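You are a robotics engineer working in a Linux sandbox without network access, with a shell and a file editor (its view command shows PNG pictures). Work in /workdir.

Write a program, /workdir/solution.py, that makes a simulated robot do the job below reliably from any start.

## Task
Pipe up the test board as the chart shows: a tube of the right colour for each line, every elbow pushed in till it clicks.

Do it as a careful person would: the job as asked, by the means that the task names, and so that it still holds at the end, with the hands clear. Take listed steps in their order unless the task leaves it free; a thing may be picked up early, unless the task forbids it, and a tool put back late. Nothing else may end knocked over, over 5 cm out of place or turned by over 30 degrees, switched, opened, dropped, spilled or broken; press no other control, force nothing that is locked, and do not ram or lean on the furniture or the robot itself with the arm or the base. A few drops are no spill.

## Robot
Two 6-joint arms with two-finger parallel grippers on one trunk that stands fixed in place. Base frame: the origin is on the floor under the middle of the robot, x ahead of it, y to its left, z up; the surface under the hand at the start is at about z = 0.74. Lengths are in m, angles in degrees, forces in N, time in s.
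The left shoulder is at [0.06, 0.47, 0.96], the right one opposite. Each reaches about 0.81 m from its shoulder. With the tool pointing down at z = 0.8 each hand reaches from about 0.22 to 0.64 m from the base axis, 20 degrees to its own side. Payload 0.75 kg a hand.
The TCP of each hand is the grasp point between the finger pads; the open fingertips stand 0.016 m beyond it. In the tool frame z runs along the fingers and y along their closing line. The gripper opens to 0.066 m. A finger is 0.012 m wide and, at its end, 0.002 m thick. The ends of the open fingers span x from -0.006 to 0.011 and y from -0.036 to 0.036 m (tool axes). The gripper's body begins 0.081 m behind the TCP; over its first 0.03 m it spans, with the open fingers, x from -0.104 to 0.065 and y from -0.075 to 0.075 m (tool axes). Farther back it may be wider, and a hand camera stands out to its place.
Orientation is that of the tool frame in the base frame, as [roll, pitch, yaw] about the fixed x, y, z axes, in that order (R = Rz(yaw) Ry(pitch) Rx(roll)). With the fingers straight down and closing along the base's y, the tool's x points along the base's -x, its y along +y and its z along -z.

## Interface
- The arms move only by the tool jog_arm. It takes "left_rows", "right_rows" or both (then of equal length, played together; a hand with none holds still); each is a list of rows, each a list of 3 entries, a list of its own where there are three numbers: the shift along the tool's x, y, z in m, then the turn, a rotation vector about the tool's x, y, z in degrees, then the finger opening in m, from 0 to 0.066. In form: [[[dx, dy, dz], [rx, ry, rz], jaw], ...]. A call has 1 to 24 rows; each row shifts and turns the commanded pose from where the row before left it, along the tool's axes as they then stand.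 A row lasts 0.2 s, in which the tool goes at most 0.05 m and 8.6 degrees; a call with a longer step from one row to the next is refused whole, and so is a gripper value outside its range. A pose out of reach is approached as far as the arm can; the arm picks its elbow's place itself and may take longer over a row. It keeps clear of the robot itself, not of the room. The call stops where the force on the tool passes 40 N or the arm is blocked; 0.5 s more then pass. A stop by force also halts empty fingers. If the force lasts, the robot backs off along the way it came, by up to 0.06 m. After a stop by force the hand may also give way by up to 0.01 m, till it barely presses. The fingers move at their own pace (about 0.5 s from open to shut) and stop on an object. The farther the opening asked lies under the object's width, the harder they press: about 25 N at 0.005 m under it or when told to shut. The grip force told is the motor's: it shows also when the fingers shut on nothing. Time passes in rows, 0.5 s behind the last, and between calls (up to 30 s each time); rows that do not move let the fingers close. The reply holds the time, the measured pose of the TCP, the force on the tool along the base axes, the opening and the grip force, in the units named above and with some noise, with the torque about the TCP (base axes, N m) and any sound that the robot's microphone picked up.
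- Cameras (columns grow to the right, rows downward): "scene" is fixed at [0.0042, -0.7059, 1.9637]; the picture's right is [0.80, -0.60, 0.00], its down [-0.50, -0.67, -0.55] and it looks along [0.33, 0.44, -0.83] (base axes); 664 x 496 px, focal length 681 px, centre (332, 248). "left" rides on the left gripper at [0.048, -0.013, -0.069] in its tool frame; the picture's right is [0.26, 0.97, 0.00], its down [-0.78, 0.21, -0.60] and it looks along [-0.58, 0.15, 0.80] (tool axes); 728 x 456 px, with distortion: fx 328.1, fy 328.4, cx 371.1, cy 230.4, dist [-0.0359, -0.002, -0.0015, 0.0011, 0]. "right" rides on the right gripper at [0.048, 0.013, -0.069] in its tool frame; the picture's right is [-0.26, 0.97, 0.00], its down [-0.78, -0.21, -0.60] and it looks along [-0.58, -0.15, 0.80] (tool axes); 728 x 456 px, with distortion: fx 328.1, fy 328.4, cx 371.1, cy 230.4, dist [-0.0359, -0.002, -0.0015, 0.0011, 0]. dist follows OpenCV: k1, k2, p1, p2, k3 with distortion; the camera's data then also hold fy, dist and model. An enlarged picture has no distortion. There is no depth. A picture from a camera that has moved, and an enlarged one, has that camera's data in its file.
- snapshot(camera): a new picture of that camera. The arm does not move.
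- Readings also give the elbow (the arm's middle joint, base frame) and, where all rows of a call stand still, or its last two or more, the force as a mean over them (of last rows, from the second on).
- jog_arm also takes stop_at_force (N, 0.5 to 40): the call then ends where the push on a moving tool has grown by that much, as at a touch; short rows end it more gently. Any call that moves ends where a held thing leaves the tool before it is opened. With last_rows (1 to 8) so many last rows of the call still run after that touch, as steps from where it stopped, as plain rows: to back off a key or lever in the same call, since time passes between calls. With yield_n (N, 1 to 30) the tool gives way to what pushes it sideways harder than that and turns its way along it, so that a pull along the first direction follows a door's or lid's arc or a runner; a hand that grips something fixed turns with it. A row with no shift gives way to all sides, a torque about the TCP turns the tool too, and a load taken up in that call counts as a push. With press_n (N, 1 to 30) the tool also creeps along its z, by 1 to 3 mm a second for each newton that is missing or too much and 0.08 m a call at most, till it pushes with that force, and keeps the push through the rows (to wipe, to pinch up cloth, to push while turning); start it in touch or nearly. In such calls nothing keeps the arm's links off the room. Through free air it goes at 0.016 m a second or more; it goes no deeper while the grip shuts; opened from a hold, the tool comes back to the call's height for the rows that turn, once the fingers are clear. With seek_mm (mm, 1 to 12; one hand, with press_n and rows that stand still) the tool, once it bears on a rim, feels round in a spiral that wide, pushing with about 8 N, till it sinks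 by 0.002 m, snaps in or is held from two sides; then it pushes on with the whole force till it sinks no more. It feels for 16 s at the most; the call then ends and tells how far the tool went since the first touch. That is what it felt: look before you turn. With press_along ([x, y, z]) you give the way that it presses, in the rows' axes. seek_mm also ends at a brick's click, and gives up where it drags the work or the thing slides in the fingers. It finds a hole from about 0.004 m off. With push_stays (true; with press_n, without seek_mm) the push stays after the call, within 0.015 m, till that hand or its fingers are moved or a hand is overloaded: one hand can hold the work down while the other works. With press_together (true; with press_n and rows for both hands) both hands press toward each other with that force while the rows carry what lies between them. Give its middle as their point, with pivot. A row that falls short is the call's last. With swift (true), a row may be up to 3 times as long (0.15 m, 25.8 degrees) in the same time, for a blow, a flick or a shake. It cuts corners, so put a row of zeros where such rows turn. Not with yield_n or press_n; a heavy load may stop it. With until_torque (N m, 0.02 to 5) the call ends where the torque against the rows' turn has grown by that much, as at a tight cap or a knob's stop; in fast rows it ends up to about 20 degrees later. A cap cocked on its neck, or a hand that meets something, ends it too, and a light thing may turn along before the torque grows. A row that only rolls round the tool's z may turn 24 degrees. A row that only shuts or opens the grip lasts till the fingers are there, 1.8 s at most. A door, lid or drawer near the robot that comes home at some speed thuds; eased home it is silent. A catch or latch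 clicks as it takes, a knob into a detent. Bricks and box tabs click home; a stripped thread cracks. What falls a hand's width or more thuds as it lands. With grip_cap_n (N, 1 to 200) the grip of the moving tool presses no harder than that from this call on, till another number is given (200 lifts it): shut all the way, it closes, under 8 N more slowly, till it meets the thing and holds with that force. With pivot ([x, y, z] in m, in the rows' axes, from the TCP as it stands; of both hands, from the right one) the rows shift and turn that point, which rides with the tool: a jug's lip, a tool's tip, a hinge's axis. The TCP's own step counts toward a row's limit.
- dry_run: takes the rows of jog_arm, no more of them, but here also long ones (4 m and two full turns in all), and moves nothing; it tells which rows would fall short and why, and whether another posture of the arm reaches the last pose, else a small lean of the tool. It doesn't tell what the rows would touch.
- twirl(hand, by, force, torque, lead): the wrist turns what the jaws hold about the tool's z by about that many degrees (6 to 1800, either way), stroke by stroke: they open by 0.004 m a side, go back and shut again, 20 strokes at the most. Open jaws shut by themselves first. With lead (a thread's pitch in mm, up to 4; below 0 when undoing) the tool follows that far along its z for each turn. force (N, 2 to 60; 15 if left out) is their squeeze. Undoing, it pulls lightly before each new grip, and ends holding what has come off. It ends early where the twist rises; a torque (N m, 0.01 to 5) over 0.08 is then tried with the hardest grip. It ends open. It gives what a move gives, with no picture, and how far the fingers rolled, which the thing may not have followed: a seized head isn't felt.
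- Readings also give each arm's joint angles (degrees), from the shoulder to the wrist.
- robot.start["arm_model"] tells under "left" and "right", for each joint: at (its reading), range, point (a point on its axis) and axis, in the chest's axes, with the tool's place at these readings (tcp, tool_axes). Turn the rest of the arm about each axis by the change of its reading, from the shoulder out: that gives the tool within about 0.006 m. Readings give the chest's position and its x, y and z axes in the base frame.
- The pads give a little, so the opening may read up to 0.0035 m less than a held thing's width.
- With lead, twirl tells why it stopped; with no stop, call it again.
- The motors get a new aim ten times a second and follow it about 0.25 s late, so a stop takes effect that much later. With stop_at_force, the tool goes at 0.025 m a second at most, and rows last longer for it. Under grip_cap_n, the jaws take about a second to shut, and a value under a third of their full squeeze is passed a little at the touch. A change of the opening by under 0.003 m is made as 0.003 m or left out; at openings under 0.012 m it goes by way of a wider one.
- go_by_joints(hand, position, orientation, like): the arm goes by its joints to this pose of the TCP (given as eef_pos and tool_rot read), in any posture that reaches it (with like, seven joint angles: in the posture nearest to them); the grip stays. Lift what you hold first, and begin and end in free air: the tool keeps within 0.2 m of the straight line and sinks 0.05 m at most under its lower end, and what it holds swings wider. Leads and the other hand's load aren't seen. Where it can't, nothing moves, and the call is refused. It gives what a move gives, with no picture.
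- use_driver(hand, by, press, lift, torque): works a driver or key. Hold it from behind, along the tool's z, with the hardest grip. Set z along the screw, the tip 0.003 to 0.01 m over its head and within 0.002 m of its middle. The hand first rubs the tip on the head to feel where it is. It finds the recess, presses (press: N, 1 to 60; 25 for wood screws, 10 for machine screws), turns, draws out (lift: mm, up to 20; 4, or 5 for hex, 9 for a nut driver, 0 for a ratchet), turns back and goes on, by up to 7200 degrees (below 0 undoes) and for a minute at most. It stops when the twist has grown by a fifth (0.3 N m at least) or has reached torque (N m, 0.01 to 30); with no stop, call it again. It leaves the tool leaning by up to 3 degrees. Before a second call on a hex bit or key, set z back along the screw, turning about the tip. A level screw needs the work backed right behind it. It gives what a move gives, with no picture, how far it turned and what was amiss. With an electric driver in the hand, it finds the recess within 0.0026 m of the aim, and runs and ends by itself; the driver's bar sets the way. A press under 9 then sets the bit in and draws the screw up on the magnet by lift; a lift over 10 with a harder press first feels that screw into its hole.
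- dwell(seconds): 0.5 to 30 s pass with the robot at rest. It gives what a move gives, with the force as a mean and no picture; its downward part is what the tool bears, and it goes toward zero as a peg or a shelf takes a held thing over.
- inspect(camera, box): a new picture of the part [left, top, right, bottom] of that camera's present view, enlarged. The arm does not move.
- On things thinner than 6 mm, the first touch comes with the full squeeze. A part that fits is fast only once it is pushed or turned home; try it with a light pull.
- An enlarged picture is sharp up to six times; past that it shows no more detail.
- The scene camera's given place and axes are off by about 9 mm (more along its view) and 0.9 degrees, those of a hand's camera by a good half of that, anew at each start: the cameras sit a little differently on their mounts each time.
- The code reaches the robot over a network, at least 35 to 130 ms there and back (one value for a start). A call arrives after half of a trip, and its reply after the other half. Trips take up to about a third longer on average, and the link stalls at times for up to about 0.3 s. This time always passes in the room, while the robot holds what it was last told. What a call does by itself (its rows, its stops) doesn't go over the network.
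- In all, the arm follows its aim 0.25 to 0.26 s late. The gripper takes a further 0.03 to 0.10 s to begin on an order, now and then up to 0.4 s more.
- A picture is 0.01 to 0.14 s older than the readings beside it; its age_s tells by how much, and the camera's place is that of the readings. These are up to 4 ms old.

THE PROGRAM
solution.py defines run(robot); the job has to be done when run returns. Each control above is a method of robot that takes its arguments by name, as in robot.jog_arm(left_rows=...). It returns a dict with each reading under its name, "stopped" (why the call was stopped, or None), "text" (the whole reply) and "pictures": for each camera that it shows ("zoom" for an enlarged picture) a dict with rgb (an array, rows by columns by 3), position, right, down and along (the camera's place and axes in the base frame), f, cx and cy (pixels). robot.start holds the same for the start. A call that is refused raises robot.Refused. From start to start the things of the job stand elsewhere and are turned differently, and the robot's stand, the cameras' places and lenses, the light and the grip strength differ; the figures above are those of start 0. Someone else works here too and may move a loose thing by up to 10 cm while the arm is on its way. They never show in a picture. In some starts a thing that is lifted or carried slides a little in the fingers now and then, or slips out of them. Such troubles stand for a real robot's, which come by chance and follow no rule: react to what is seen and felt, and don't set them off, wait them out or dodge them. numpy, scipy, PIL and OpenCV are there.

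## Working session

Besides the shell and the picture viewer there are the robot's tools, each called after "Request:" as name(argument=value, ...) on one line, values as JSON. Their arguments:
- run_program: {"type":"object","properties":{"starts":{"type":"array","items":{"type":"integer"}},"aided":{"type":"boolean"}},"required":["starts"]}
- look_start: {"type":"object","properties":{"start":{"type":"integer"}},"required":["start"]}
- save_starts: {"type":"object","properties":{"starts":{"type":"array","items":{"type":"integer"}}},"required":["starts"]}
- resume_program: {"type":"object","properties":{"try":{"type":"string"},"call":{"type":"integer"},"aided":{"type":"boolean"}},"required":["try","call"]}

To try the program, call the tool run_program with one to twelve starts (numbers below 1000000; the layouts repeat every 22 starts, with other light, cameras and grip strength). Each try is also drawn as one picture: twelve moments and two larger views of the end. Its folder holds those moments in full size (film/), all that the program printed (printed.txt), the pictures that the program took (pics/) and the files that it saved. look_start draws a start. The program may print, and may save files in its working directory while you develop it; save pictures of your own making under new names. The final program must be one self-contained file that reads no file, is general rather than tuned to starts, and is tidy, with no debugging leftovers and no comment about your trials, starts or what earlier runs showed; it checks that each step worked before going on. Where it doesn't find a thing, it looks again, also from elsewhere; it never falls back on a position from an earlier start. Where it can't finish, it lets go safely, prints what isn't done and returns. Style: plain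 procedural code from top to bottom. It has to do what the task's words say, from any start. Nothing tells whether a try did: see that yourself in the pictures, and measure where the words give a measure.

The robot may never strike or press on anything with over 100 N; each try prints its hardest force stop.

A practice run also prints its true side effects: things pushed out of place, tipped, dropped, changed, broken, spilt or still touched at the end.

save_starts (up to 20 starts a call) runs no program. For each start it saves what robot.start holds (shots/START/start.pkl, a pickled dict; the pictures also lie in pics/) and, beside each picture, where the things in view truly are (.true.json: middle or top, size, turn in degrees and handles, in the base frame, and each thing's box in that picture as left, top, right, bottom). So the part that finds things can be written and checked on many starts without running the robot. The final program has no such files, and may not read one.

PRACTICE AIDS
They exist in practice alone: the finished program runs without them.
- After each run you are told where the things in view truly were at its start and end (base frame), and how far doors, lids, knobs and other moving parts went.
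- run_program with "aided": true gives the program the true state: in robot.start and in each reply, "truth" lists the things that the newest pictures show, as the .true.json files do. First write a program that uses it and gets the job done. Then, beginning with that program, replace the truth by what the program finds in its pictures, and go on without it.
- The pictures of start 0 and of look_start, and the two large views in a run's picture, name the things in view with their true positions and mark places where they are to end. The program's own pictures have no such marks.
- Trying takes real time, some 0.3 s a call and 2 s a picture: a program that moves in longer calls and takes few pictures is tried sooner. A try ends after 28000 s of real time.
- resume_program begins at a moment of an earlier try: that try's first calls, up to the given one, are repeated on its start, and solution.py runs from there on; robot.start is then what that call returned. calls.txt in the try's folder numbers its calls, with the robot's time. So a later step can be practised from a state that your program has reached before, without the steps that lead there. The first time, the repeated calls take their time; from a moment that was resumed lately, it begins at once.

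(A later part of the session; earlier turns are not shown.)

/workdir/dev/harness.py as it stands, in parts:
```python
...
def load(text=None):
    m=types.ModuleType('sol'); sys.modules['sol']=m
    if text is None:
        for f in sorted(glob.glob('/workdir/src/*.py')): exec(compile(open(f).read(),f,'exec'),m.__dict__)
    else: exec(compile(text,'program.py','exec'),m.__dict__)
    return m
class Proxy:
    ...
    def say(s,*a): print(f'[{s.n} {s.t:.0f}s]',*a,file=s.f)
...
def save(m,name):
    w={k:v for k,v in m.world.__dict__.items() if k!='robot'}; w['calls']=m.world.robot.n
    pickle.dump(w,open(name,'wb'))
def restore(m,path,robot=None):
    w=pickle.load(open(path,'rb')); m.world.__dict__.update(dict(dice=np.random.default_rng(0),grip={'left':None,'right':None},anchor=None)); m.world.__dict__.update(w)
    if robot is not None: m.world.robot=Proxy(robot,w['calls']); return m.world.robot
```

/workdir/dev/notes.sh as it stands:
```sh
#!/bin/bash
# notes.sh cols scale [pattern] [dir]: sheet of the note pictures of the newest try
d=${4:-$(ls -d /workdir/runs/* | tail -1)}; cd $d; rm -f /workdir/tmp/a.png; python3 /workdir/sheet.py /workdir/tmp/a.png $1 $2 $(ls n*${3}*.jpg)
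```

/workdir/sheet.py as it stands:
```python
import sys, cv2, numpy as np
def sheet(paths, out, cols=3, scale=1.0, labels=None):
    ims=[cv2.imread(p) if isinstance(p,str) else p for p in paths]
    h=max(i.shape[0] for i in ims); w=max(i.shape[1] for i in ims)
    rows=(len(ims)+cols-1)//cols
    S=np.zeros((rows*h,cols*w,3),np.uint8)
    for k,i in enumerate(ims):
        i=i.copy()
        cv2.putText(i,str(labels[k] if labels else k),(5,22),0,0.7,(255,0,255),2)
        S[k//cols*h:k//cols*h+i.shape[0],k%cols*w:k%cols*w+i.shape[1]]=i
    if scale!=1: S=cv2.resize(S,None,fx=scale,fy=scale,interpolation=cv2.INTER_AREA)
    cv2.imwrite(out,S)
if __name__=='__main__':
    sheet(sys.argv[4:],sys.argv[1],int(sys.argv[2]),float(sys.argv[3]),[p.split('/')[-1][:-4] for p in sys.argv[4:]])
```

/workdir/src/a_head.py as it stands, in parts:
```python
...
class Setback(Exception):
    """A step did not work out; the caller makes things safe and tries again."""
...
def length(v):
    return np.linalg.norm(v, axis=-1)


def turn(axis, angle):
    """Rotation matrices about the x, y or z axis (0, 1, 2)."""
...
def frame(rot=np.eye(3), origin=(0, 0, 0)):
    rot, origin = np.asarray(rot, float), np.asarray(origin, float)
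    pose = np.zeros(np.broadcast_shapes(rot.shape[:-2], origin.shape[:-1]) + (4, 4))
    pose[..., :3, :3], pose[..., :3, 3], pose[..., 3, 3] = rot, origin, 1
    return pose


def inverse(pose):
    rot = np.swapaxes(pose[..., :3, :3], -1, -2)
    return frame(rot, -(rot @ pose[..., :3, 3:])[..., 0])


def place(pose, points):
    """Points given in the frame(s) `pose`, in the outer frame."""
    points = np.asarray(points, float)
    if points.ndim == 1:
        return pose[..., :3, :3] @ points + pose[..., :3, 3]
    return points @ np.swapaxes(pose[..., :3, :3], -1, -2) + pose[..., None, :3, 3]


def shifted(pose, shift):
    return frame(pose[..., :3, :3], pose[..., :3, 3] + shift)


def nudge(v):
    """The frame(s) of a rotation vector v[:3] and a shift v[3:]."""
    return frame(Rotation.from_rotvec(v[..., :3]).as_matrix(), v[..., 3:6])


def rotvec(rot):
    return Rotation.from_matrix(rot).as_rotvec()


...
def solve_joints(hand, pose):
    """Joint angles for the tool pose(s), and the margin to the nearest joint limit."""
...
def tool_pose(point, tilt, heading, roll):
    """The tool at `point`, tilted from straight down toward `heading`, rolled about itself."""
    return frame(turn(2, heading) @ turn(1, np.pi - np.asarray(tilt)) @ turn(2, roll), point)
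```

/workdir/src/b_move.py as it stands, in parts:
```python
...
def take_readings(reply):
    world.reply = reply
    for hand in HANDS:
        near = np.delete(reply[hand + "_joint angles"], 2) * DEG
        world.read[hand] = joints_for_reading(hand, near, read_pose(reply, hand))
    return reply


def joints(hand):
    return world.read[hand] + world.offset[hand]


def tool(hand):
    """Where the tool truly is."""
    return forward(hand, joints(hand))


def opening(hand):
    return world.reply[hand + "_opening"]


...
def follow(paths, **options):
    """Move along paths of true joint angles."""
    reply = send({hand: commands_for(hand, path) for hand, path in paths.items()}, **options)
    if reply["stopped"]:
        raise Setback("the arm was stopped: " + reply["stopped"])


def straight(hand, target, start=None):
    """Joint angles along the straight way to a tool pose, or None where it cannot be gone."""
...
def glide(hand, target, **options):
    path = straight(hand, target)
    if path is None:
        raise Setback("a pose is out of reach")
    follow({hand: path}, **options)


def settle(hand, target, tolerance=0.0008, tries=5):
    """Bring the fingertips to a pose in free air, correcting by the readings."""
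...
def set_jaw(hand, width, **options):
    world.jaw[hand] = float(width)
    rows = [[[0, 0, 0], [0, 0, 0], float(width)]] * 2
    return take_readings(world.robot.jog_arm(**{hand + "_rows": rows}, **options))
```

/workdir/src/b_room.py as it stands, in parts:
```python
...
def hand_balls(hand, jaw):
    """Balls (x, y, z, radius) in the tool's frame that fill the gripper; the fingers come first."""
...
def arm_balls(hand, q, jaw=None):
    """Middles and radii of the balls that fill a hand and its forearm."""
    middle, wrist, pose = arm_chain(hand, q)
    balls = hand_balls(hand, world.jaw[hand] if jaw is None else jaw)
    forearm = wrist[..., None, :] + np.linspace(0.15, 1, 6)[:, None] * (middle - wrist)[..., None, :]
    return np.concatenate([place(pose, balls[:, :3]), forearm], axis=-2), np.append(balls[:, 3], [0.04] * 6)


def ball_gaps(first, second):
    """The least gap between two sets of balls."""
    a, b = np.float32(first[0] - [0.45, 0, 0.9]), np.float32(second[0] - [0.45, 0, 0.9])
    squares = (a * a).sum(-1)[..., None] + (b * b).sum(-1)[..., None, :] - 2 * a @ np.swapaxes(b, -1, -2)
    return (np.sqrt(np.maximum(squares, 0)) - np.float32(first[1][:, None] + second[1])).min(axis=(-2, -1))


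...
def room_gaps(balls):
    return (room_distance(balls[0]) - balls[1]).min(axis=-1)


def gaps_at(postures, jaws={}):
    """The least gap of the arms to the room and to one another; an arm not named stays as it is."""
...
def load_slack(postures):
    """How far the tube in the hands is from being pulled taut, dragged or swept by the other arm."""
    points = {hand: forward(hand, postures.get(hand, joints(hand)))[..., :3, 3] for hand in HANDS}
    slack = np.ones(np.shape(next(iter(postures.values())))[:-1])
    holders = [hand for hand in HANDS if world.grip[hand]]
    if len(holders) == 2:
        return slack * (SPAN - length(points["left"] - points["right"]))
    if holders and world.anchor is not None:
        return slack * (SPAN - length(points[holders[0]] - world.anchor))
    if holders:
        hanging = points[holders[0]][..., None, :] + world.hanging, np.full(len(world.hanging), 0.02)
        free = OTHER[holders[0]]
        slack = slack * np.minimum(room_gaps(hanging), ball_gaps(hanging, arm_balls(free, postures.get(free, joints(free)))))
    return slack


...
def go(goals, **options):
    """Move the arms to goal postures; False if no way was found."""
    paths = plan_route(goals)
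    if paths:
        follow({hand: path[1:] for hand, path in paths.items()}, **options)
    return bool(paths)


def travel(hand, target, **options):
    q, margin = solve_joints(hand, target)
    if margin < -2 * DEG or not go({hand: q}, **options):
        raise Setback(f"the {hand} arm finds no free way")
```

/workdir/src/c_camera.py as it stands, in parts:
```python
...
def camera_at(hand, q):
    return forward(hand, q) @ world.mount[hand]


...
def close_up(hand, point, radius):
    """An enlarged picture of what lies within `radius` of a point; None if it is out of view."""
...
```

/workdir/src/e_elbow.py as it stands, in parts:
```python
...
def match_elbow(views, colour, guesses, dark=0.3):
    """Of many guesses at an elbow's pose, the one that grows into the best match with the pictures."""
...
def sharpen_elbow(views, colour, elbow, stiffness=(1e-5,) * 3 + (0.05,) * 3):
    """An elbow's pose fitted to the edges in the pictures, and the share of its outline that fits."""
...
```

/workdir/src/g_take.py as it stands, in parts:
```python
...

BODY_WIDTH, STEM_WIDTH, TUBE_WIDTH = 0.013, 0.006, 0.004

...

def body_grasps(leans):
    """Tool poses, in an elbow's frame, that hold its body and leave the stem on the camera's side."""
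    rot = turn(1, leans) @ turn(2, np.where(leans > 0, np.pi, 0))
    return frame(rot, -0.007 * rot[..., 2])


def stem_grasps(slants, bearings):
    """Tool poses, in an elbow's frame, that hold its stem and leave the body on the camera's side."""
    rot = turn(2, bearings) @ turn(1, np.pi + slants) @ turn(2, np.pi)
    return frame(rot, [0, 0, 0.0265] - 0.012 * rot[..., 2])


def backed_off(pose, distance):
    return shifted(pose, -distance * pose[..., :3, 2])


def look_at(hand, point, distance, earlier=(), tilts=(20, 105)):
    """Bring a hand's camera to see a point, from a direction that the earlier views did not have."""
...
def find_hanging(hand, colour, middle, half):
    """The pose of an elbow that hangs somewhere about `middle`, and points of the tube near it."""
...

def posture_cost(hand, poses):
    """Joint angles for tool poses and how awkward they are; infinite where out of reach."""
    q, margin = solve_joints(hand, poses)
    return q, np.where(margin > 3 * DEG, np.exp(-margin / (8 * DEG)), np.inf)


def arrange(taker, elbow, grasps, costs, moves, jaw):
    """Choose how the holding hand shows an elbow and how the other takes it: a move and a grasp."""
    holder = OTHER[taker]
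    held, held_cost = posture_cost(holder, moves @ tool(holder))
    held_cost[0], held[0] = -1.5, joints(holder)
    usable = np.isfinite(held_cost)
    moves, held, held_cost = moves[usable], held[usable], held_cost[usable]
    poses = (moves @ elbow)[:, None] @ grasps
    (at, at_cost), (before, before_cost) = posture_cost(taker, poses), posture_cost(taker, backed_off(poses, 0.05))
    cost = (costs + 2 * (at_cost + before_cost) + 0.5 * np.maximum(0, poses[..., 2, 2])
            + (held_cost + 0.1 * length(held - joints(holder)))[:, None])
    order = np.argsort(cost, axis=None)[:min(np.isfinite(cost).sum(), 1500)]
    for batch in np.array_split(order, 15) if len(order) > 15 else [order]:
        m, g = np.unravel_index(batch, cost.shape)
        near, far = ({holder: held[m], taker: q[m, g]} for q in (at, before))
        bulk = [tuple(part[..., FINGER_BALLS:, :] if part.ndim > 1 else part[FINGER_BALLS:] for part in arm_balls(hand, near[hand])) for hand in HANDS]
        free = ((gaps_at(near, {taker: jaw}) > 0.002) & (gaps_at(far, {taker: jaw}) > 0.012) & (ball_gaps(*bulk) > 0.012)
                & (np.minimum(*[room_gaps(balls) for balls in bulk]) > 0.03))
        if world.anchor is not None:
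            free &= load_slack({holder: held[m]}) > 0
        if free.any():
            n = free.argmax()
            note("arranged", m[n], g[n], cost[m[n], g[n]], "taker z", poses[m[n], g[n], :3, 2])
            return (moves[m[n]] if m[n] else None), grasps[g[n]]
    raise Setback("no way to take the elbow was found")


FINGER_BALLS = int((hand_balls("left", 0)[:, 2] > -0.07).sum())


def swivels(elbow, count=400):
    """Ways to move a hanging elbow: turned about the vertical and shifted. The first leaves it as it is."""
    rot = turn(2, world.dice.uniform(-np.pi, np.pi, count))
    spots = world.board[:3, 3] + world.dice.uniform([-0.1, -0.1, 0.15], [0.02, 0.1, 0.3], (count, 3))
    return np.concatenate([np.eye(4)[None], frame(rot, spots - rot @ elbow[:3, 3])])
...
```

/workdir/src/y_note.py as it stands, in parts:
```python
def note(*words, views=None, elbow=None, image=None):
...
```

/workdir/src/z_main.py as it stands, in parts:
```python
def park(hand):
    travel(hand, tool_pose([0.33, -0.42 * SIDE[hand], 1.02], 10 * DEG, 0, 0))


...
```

View /workdir/tmp/a.png

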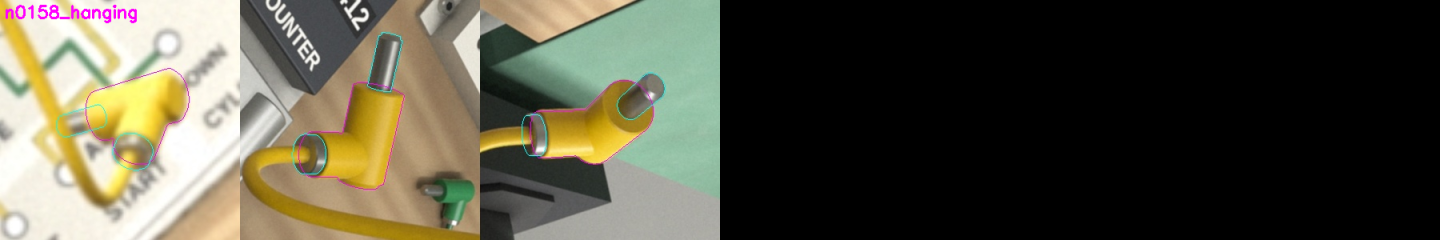

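```bash
cd /workdir; python3 - <<'E'
s=open('/workdir/src/g_take.py').read()
a=s.index('def body_grasps'); b=s.index('def backed_off')
s=s[:a]+'''def body_grasps(leans):
    """Tool poses, in an elbow's frame, that hold its body and leave the stem on the camera's side."""
    rot = turn(1, leans) @ turn(2, np.where(leans > 0, np.pi, 0))
    return frame(rot, -0.007 * rot[..., 2])


def stem_grasps():
    """Tool poses, in an elbow's frame, that hold its stem, and how much less good each one is."""
    slants, bearings, rolls = (v.ravel() * DEG for v in np.meshgrid([20, 40, 60, 80], np.arange(0, 360, 30), [180, 0]))
    rot = turn(2, bearings) @ turn(1, np.pi + slants) @ turn(2, rolls)
    return (frame(rot, [0, 0, 0.0268] - (0.013 - 0.003 * np.sin(slants))[:, None] * rot[..., 2]),
            np.abs(slants - 40 * DEG) + 0.6 * (rolls == 0))


'''+s[b:]
a=s.index('def posture_cost')
s=s[:a]+'''def posture_cost(hand, poses):
    """Joint angles for tool poses and how awkward they are; infinite where out of reach."""
    q, margin = solve_joints(hand, poses)
    return q, np.where(margin > 3 * DEG, np.exp(-np.abs(margin) / (8 * DEG)), np.inf)


def arrange(taker, shown, elbows, show_costs, grasps, grasp_costs, jaw):
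    """Choose among poses of the holding hand, each with the elbow's pose, and among grasps for the other."""
    holder = OTHER[taker]
    held, held_cost = posture_cost(holder, shown)
    held_cost = show_costs + np.where(show_costs < 0, 0, held_cost + 0.15 * length(held - joints(holder)))
    usable = np.nonzero(np.isfinite(held_cost))[0]
    poses = elbows[usable, None] @ grasps
    (at, at_cost), (before, before_cost) = posture_cost(taker, poses), posture_cost(taker, backed_off(poses, 0.05))
    cost = grasp_costs + at_cost + before_cost + 0.5 * np.maximum(0, poses[..., 2, 2]) + held_cost[usable, None]
    order = np.argsort(cost, axis=None)[:min(np.isfinite(cost).sum(), 3000)]
    for first in range(0, len(order), 100):
        m, g = np.unravel_index(order[first:first + 100], cost.shape)
        near, far = ({holder: held[usable[m]], taker: q[m, g]} for q in (at, before))
        bodies = [(middles[:, FINGER_BALLS:], radii[FINGER_BALLS:]) for middles, radii in (arm_balls(hand, near[hand]) for hand in HANDS)]
        free = ((gaps_at(near, {taker: jaw}) > 0.0025) & (gaps_at(far, {taker: jaw}) > 0.012) & (ball_gaps(*bodies) > 0.012)
                & (np.minimum(*[room_gaps(balls) for balls in bodies]) > 0.04) & (load_slack(far) > 0))
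        if free.any():
            n = free.argmax()
            note("arranged", usable[m[n]], g[n], cost[m[n], g[n]], "taker z", poses[m[n], g[n], :3, 2], "holder z", shown[usable[m[n]], :3, 2])
            return usable[m[n]], grasps[g[n]]
    raise Setback("no way to take the elbow was found")


FINGER_BALLS = int((hand_balls("left", 0)[:, 2] > -0.07).sum())


def meeting_points(count):
    """Places over the board where both hands can work on an elbow."""
    if world.anchor is None:
        return world.dice.uniform([0.33, -0.08, 0.98], [0.46, 0.08, 1.1], (count, 3))
    return world.anchor + world.dice.uniform([-0.12, -0.1, 0.1], [0.03, 0.1, 0.17], (count, 3))


def tube_costs(hand, grasps, jaw, tube):
    """How much the tube, given as points in the elbow's frame, is in the way of each grasp."""
    if not len(tube):
        return np.zeros(len(grasps))
    tube = tube[::len(tube) // 150 + 1]
    balls = hand_balls(hand, jaw)
    gaps = np.min([ball_gaps((place(backed_off(grasps, back), balls[:, :3]), balls[:, 3]), (tube, np.zeros(len(tube))))
                   for back in (0, 0.015, 0.03, 0.05)], axis=0)
    return 500 * np.maximum(0, 0.004 - gaps)


def refit(views, colour, expected):
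    """The pose of an elbow that is about as expected, and the share of its outline that fits."""
    stray = world.dice.normal(0, [0.25] * 3 + [0.002] * 3, (40, 6))
    elbow, cost = match_elbow(views, colour, expected @ nudge(stray), dark=0)
    elbow, share = sharpen_elbow(views, colour, elbow)
    note("refit", cost, share, "shift", (inverse(expected) @ elbow)[:3, 3] * 1000, "turn", rotvec(expected[:3, :3].T @ elbow[:3, :3]) / DEG, views=views, elbow=elbow)
    return elbow, share


def held_elbow(hand):
    return tool(hand) @ world.grip[hand].elbow


def see_held(holder, cameras):
    """Measure anew how the elbow sits in a hand."""
    views = [close_up(hand, place(held_elbow(holder), [0, 0, 0.012]), 0.03) for hand in cameras]
    elbow, share = refit([view for view in views if view], world.colour, held_elbow(holder))
    world.grip[holder].elbow = inverse(tool(holder)) @ elbow
    return share


def close_on(taker, aim, grasp, kind):
    """Go in from where the hand waits, and close on the elbow whose pose `aim` gives."""
    glide(taker, backed_off(aim() @ grasp, 0.012), stride=0.015)
    settle(taker, backed_off(aim() @ grasp, 0.012), 0.002, 2)
    glide(taker, aim() @ grasp, stride=0.008)
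    note("settled", settle(taker, aim() @ grasp, 0.0013, 3))
    expected = inverse(tool(taker)) @ aim()
    set_jaw(taker, 0)
    note("opening", opening(taker))
    if not -0.0035 < opening(taker) - WIDTH[kind] < 0.0012:
        let_go(taker)
        raise Setback("the fingers missed the elbow")
    expected[1, 3] = 0
    world.grip[taker] = Record(kind=kind, elbow=expected)


def let_go(hand, back=0.05):
    """Open a hand and draw it back along its fingers."""
    set_jaw(hand, min(opening(hand) + 0.018, JAW_OPEN))
    world.grip[hand] = None
    for distance in (back, 0.6 * back, 0.3 * back):
        path = straight(hand, backed_off(tool(hand), distance))
        if path is not None:
            return follow({hand: path}, stride=0.02)


def take_hanging(taker, kind, grasps, costs):
    """Take the elbow that hangs from the other hand."""
    holder, jaw = OTHER[taker], WIDTH[kind] + 0.022
    middle, half = tool(holder)[:3, 3] - [0, 0, 0.19], (0.08, 0.08, 0.07)
    for _ in range(5):
        elbow, tube = find_hanging(taker, world.colour, middle, half)
        now = tool(holder)
        world.hanging = np.linspace(0, elbow[:3, 3] - now[:3, 3], 9)[1:]
        in_way = tube_costs(taker, grasps, jaw, place(inverse(elbow), tube))
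        swivel, lean = turn(2, world.dice.uniform(-np.pi, np.pi, 1200)), world.dice.normal(0, [0.4, 0.4, 0], (1200, 3))
        spots = meeting_points(1200)
        swivel[0], lean[0], spots[0] = np.eye(3), 0, elbow[:3, 3]
        shown = frame(swivel @ Rotation.from_rotvec(lean).as_matrix() @ now[:3, :3], spots - swivel @ world.hanging[-1])
        elbows = frame(swivel @ elbow[:3, :3], spots)
        choice, grasp = arrange(taker, shown, elbows, np.append(-1.5, length(lean[1:])), grasps, costs + in_way, jaw)
        if choice == 0:
            set_jaw(taker, jaw)
            travel(taker, backed_off(elbow @ grasp, 0.05))
            return close_on(taker, lambda: shifted(elbow, tool(holder)[:3, 3] - now[:3, 3]), grasp, kind)
        park(taker)
        travel(holder, shown[choice], stride=0.02)
        middle, half = place(elbows[choice], BULK), (0.06,) * 3
    raise Setback("the elbow does not hang as needed")


def take_over(taker, kind, grasps, costs):
    """Take the elbow out of the other hand."""
    holder, jaw = OTHER[taker], WIDTH[kind] + 0.016
    set_jaw(taker, jaw)
    look_at(taker, held_elbow(holder)[:3, 3], 0.17, [Record(pose=camera_at(holder, joints(holder)))])
    see_held(holder, HANDS)
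    elbows = frame(Rotation.random(4000, random_state=world.dice).as_matrix(), meeting_points(4000))
    shown = elbows @ inverse(world.grip[holder].elbow)
    choice, grasp = arrange(taker, shown, elbows, 1 + elbows[:, 2, 0], grasps, costs, jaw)
    waiting = backed_off(elbows[choice] @ grasp, 0.05)
    if not go({holder: solve_joints(holder, shown[choice])[0], taker: solve_joints(taker, waiting)[0]}, stride=0.03):
        park(taker)
        travel(holder, shown[choice], stride=0.03)
        travel(taker, waiting)
    see_held(holder, HANDS)
    close_on(taker, lambda: held_elbow(holder), grasp, kind)
    let_go(holder)
'''
s=s.replace("BODY_WIDTH, STEM_WIDTH, TUBE_WIDTH = 0.013, 0.006, 0.004",'WIDTH = {"body": 0.013, "stem": 0.006, "tube": 0.004}')
open('/workdir/src/g_take.py','w').write(s)
s=open('/workdir/src/b_room.py').read()
s=s.replace("world.hanging, np.full(len(world.hanging), 0.02)","world.hanging[1:], np.full(len(world.hanging) - 1, 0.015)")
open('/workdir/src/b_room.py','w').write(s)
E
cat > solution.py <<'E'
import sys; sys.path.insert(0,'/workdir/dev')
from harness import *
def run(robot):
    m=load(); globals().update({k:v for k,v in m.__dict__.items() if k!='run' and not k.startswith('__')})
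    P=restore(m,'/workdir/runs/013_start3/end.pkl',robot); take_readings(robot.start)
    world.colour='yellow'
    take_hanging('left','stem',*stem_grasps())
    let_go('right'); world.hanging=np.linspace([0,0,0],[0,0,-0.22],9)[1:]
    save(m,'taken.pkl')
    park('right')
    travel('left',tool_pose([0.4,0.03,1.1],40*DEG,-50*DEG,0))
    take_over('right','body',body_grasps(np.array([30.,35])*DEG),np.zeros(2))
    save(m,'over.pkl')
    see_held('right',['right']); E=world.grip['right'].elbow
    vs=[]
    for i in range(3):
        c=place(tool('right')@E,[0,0,0.015]); look_at('left',c,0.16,vs); vs.append(close_up('left',c,0.03))
    e,sh=refit(vs,'yellow',tool('right')@E); world.grip['right'].elbow=inverse(tool('right'))@e; P.say(world.grip['right'].elbow)
    save(m,'end.pkl')
E
```

```text
(no output)
```

Request:
resume_program(try="013_start3", call=146)

```text
start 3: the program crashed; ended at 191 s after 20 calls; force stops 0; side effects: tb yellow4 a is still touched; tb yellow4 b is still touched; picture: runs/015_start3/film.png
truly, at the start (base frame, m): blue air tube middle [0.366, 0.219, 0.754]; blue elbow middle [0.267, 0.232, 0.753], turned -97.0 degrees; blue elbow middle [0.495, 0.209, 0.746], turned 166.0 degrees; blue air tube middle [0.64, -0.257, 0.743]; blue elbow middle [0.588, -0.142, 0.746], turned -179.0 degrees; blue elbow middle [0.624, -0.33, 0.747], turned 141.0 degrees; blue air tube middle [0.632, 0.353, 0.747]; blue elbow middle [0.513, 0.352, 0.747], turned 127.0 degrees; blue elbow middle [0.675, 0.383, 0.748], turned 177.0 degrees; yellow air tube middle [0.391, 0.128, 0.744]; yellow elbow middle [0.284, 0.112, 0.746], turned -151.0 degrees; yellow elbow middle [0.491, 0.158, 0.746], turned -92.0 degrees; yellow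 air tube middle [0.402, -0.384, 0.755]; yellow elbow middle [0.353, -0.372, 0.746], turned 150.0 degrees; yellow elbow middle [0.525, -0.387, 0.746], turned -180.0 degrees; red air tube middle [0.462, 0.323, 0.751]
truly, at the end (base frame, m): blue air tube middle [0.366, 0.219, 0.754]; blue elbow middle [0.267, 0.232, 0.753], turned -97.0 degrees; blue elbow middle [0.495, 0.209, 0.746], turned 166.0 degrees; blue air tube middle [0.64, -0.257, 0.743]; blue elbow middle [0.588, -0.142, 0.746], turned -179.0 degrees; blue elbow middle [0.624, -0.33, 0.747], turned 141.0 degrees; blue air tube middle [0.632, 0.353, 0.747]; blue elbow middle [0.513, 0.352, 0.747], turned 127.0 degrees; blue elbow middle [0.675, 0.383, 0.748], turned 177.0 degrees; yellow air tube middle [0.391, 0.128, 0.744]; yellow elbow middle [0.284, 0.112, 0.746], turned -151.0 degrees; yellow elbow middle [0.491, 0.158, 0.746], turned -92.0 degrees; yellow air tube middle [0.44, -0.056, 0.993]; yellow elbow middle [0.411, -0.066, 0.946], turned -1.0 degrees; yellow elbow middle [0.451, -0.014, 1.049], turned -101.0 degrees; red air tube middle [0.462, 0.323, 0.751]
Traceback (most recent call last):
  File "solution.py", line 10, in run
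    park('right')
    ~~~~^^^^^^^^^
  File "/workdir/src/z_main.py", line 3, in park
    travel(hand, tool_pose([0.33, -0.42 * SIDE[hand], 1.02], 10 * DEG, 0, 0))
    ~~~~~~^^^^^^^^^^^^^^^^^^^^^^^^^^^^^^^^^^^^^^^^^^^^^^^^^^^^^^^^^^^^^^^^^^^
  File "/workdir/src/b_room.py", line 147, in travel
    raise Setback(f"the {hand} arm finds no free way")
sol.Setback: the right arm finds no free way
```

```bash
cd /workdir; d=$(ls -d runs/* | tail -1); grep -v swing $d/log.txt; dev/notes.sh 2 0.8
```

```text
[158 176s] hanging 0.1123 0.8467 [ 0.4073 -0.0762  0.9484] stem [0.7631 0.6449 0.0428] arm [-0.6457  0.7636  0.0065]
[158 176s] arranged 0 10 -1.3956 taker z [-0.216  -0.9086 -0.3575] holder z [ 0.2734  0.3251 -0.9053]
[163 187s] settled 0.0007
[164 188s] opening 0.0041
```

View /workdir/tmp/a.png

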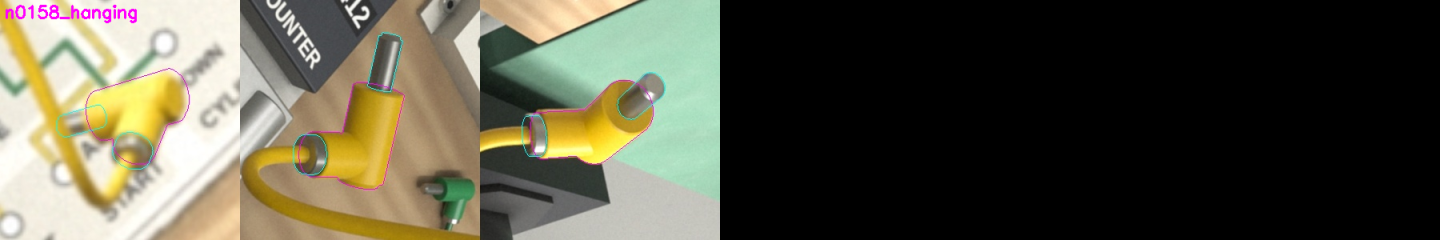

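```bash
cd /workdir; ls; wc -l src/*.py; ls dev runs; cat solution.py
```

```text
dev
pics
runs
sheet.py
shots
solution.py
src
start0
tmp
  145 src/a_head.py
  138 src/b_move.py
  147 src/b_room.py
   78 src/c_camera.py
  151 src/d_board.py
  141 src/e_elbow.py
  255 src/g_take.py
   12 src/y_note.py
   28 src/z_main.py
 1095 total
dev:
P.pkl
__pycache__
armfit.py
armfit2.py
ba.py
draw.py
harness.py
kin.py
last.sh
notes.sh
obs.pkl
obs2.pkl
plot.py
ports.py
py
vis.py

runs:
002_start1
003_start0
004_start0
004_start3
004_start5
005_start3
006_start10
006_start12
006_start14
006_start3
007_start3
008_start3
009_start3
010_start3
011_start3
012_start3
013_start3
014_start3
015_start3
import sys; sys.path.insert(0,'/workdir/dev')
from harness import *
def run(robot):
    m=load(); globals().update({k:v for k,v in m.__dict__.items() if k!='run' and not k.startswith('__')})
    P=restore(m,'/workdir/runs/013_start3/end.pkl',robot); take_readings(robot.start)
    world.colour='yellow'
    take_hanging('left','stem',*stem_grasps())
    let_go('right'); world.hanging=np.linspace([0,0,0],[0,0,-0.22],9)[1:]
    save(m,'taken.pkl')
    park('right')
    travel('left',tool_pose([0.4,0.03,1.1],40*DEG,-50*DEG,0))
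    take_over('right','body',body_grasps(np.array([30.,35])*DEG),np.zeros(2))
    save(m,'over.pkl')
    see_held('right',['right']); E=world.grip['right'].elbow
    vs=[]
    for i in range(3):
        c=place(tool('right')@E,[0,0,0.015]); look_at('left',c,0.16,vs); vs.append(close_up('left',c,0.03))
    e,sh=refit(vs,'yellow',tool('right')@E); world.grip['right'].elbow=inverse(tool('right'))@e; P.say(world.grip['right'].elbow)
    save(m,'end.pkl')
```

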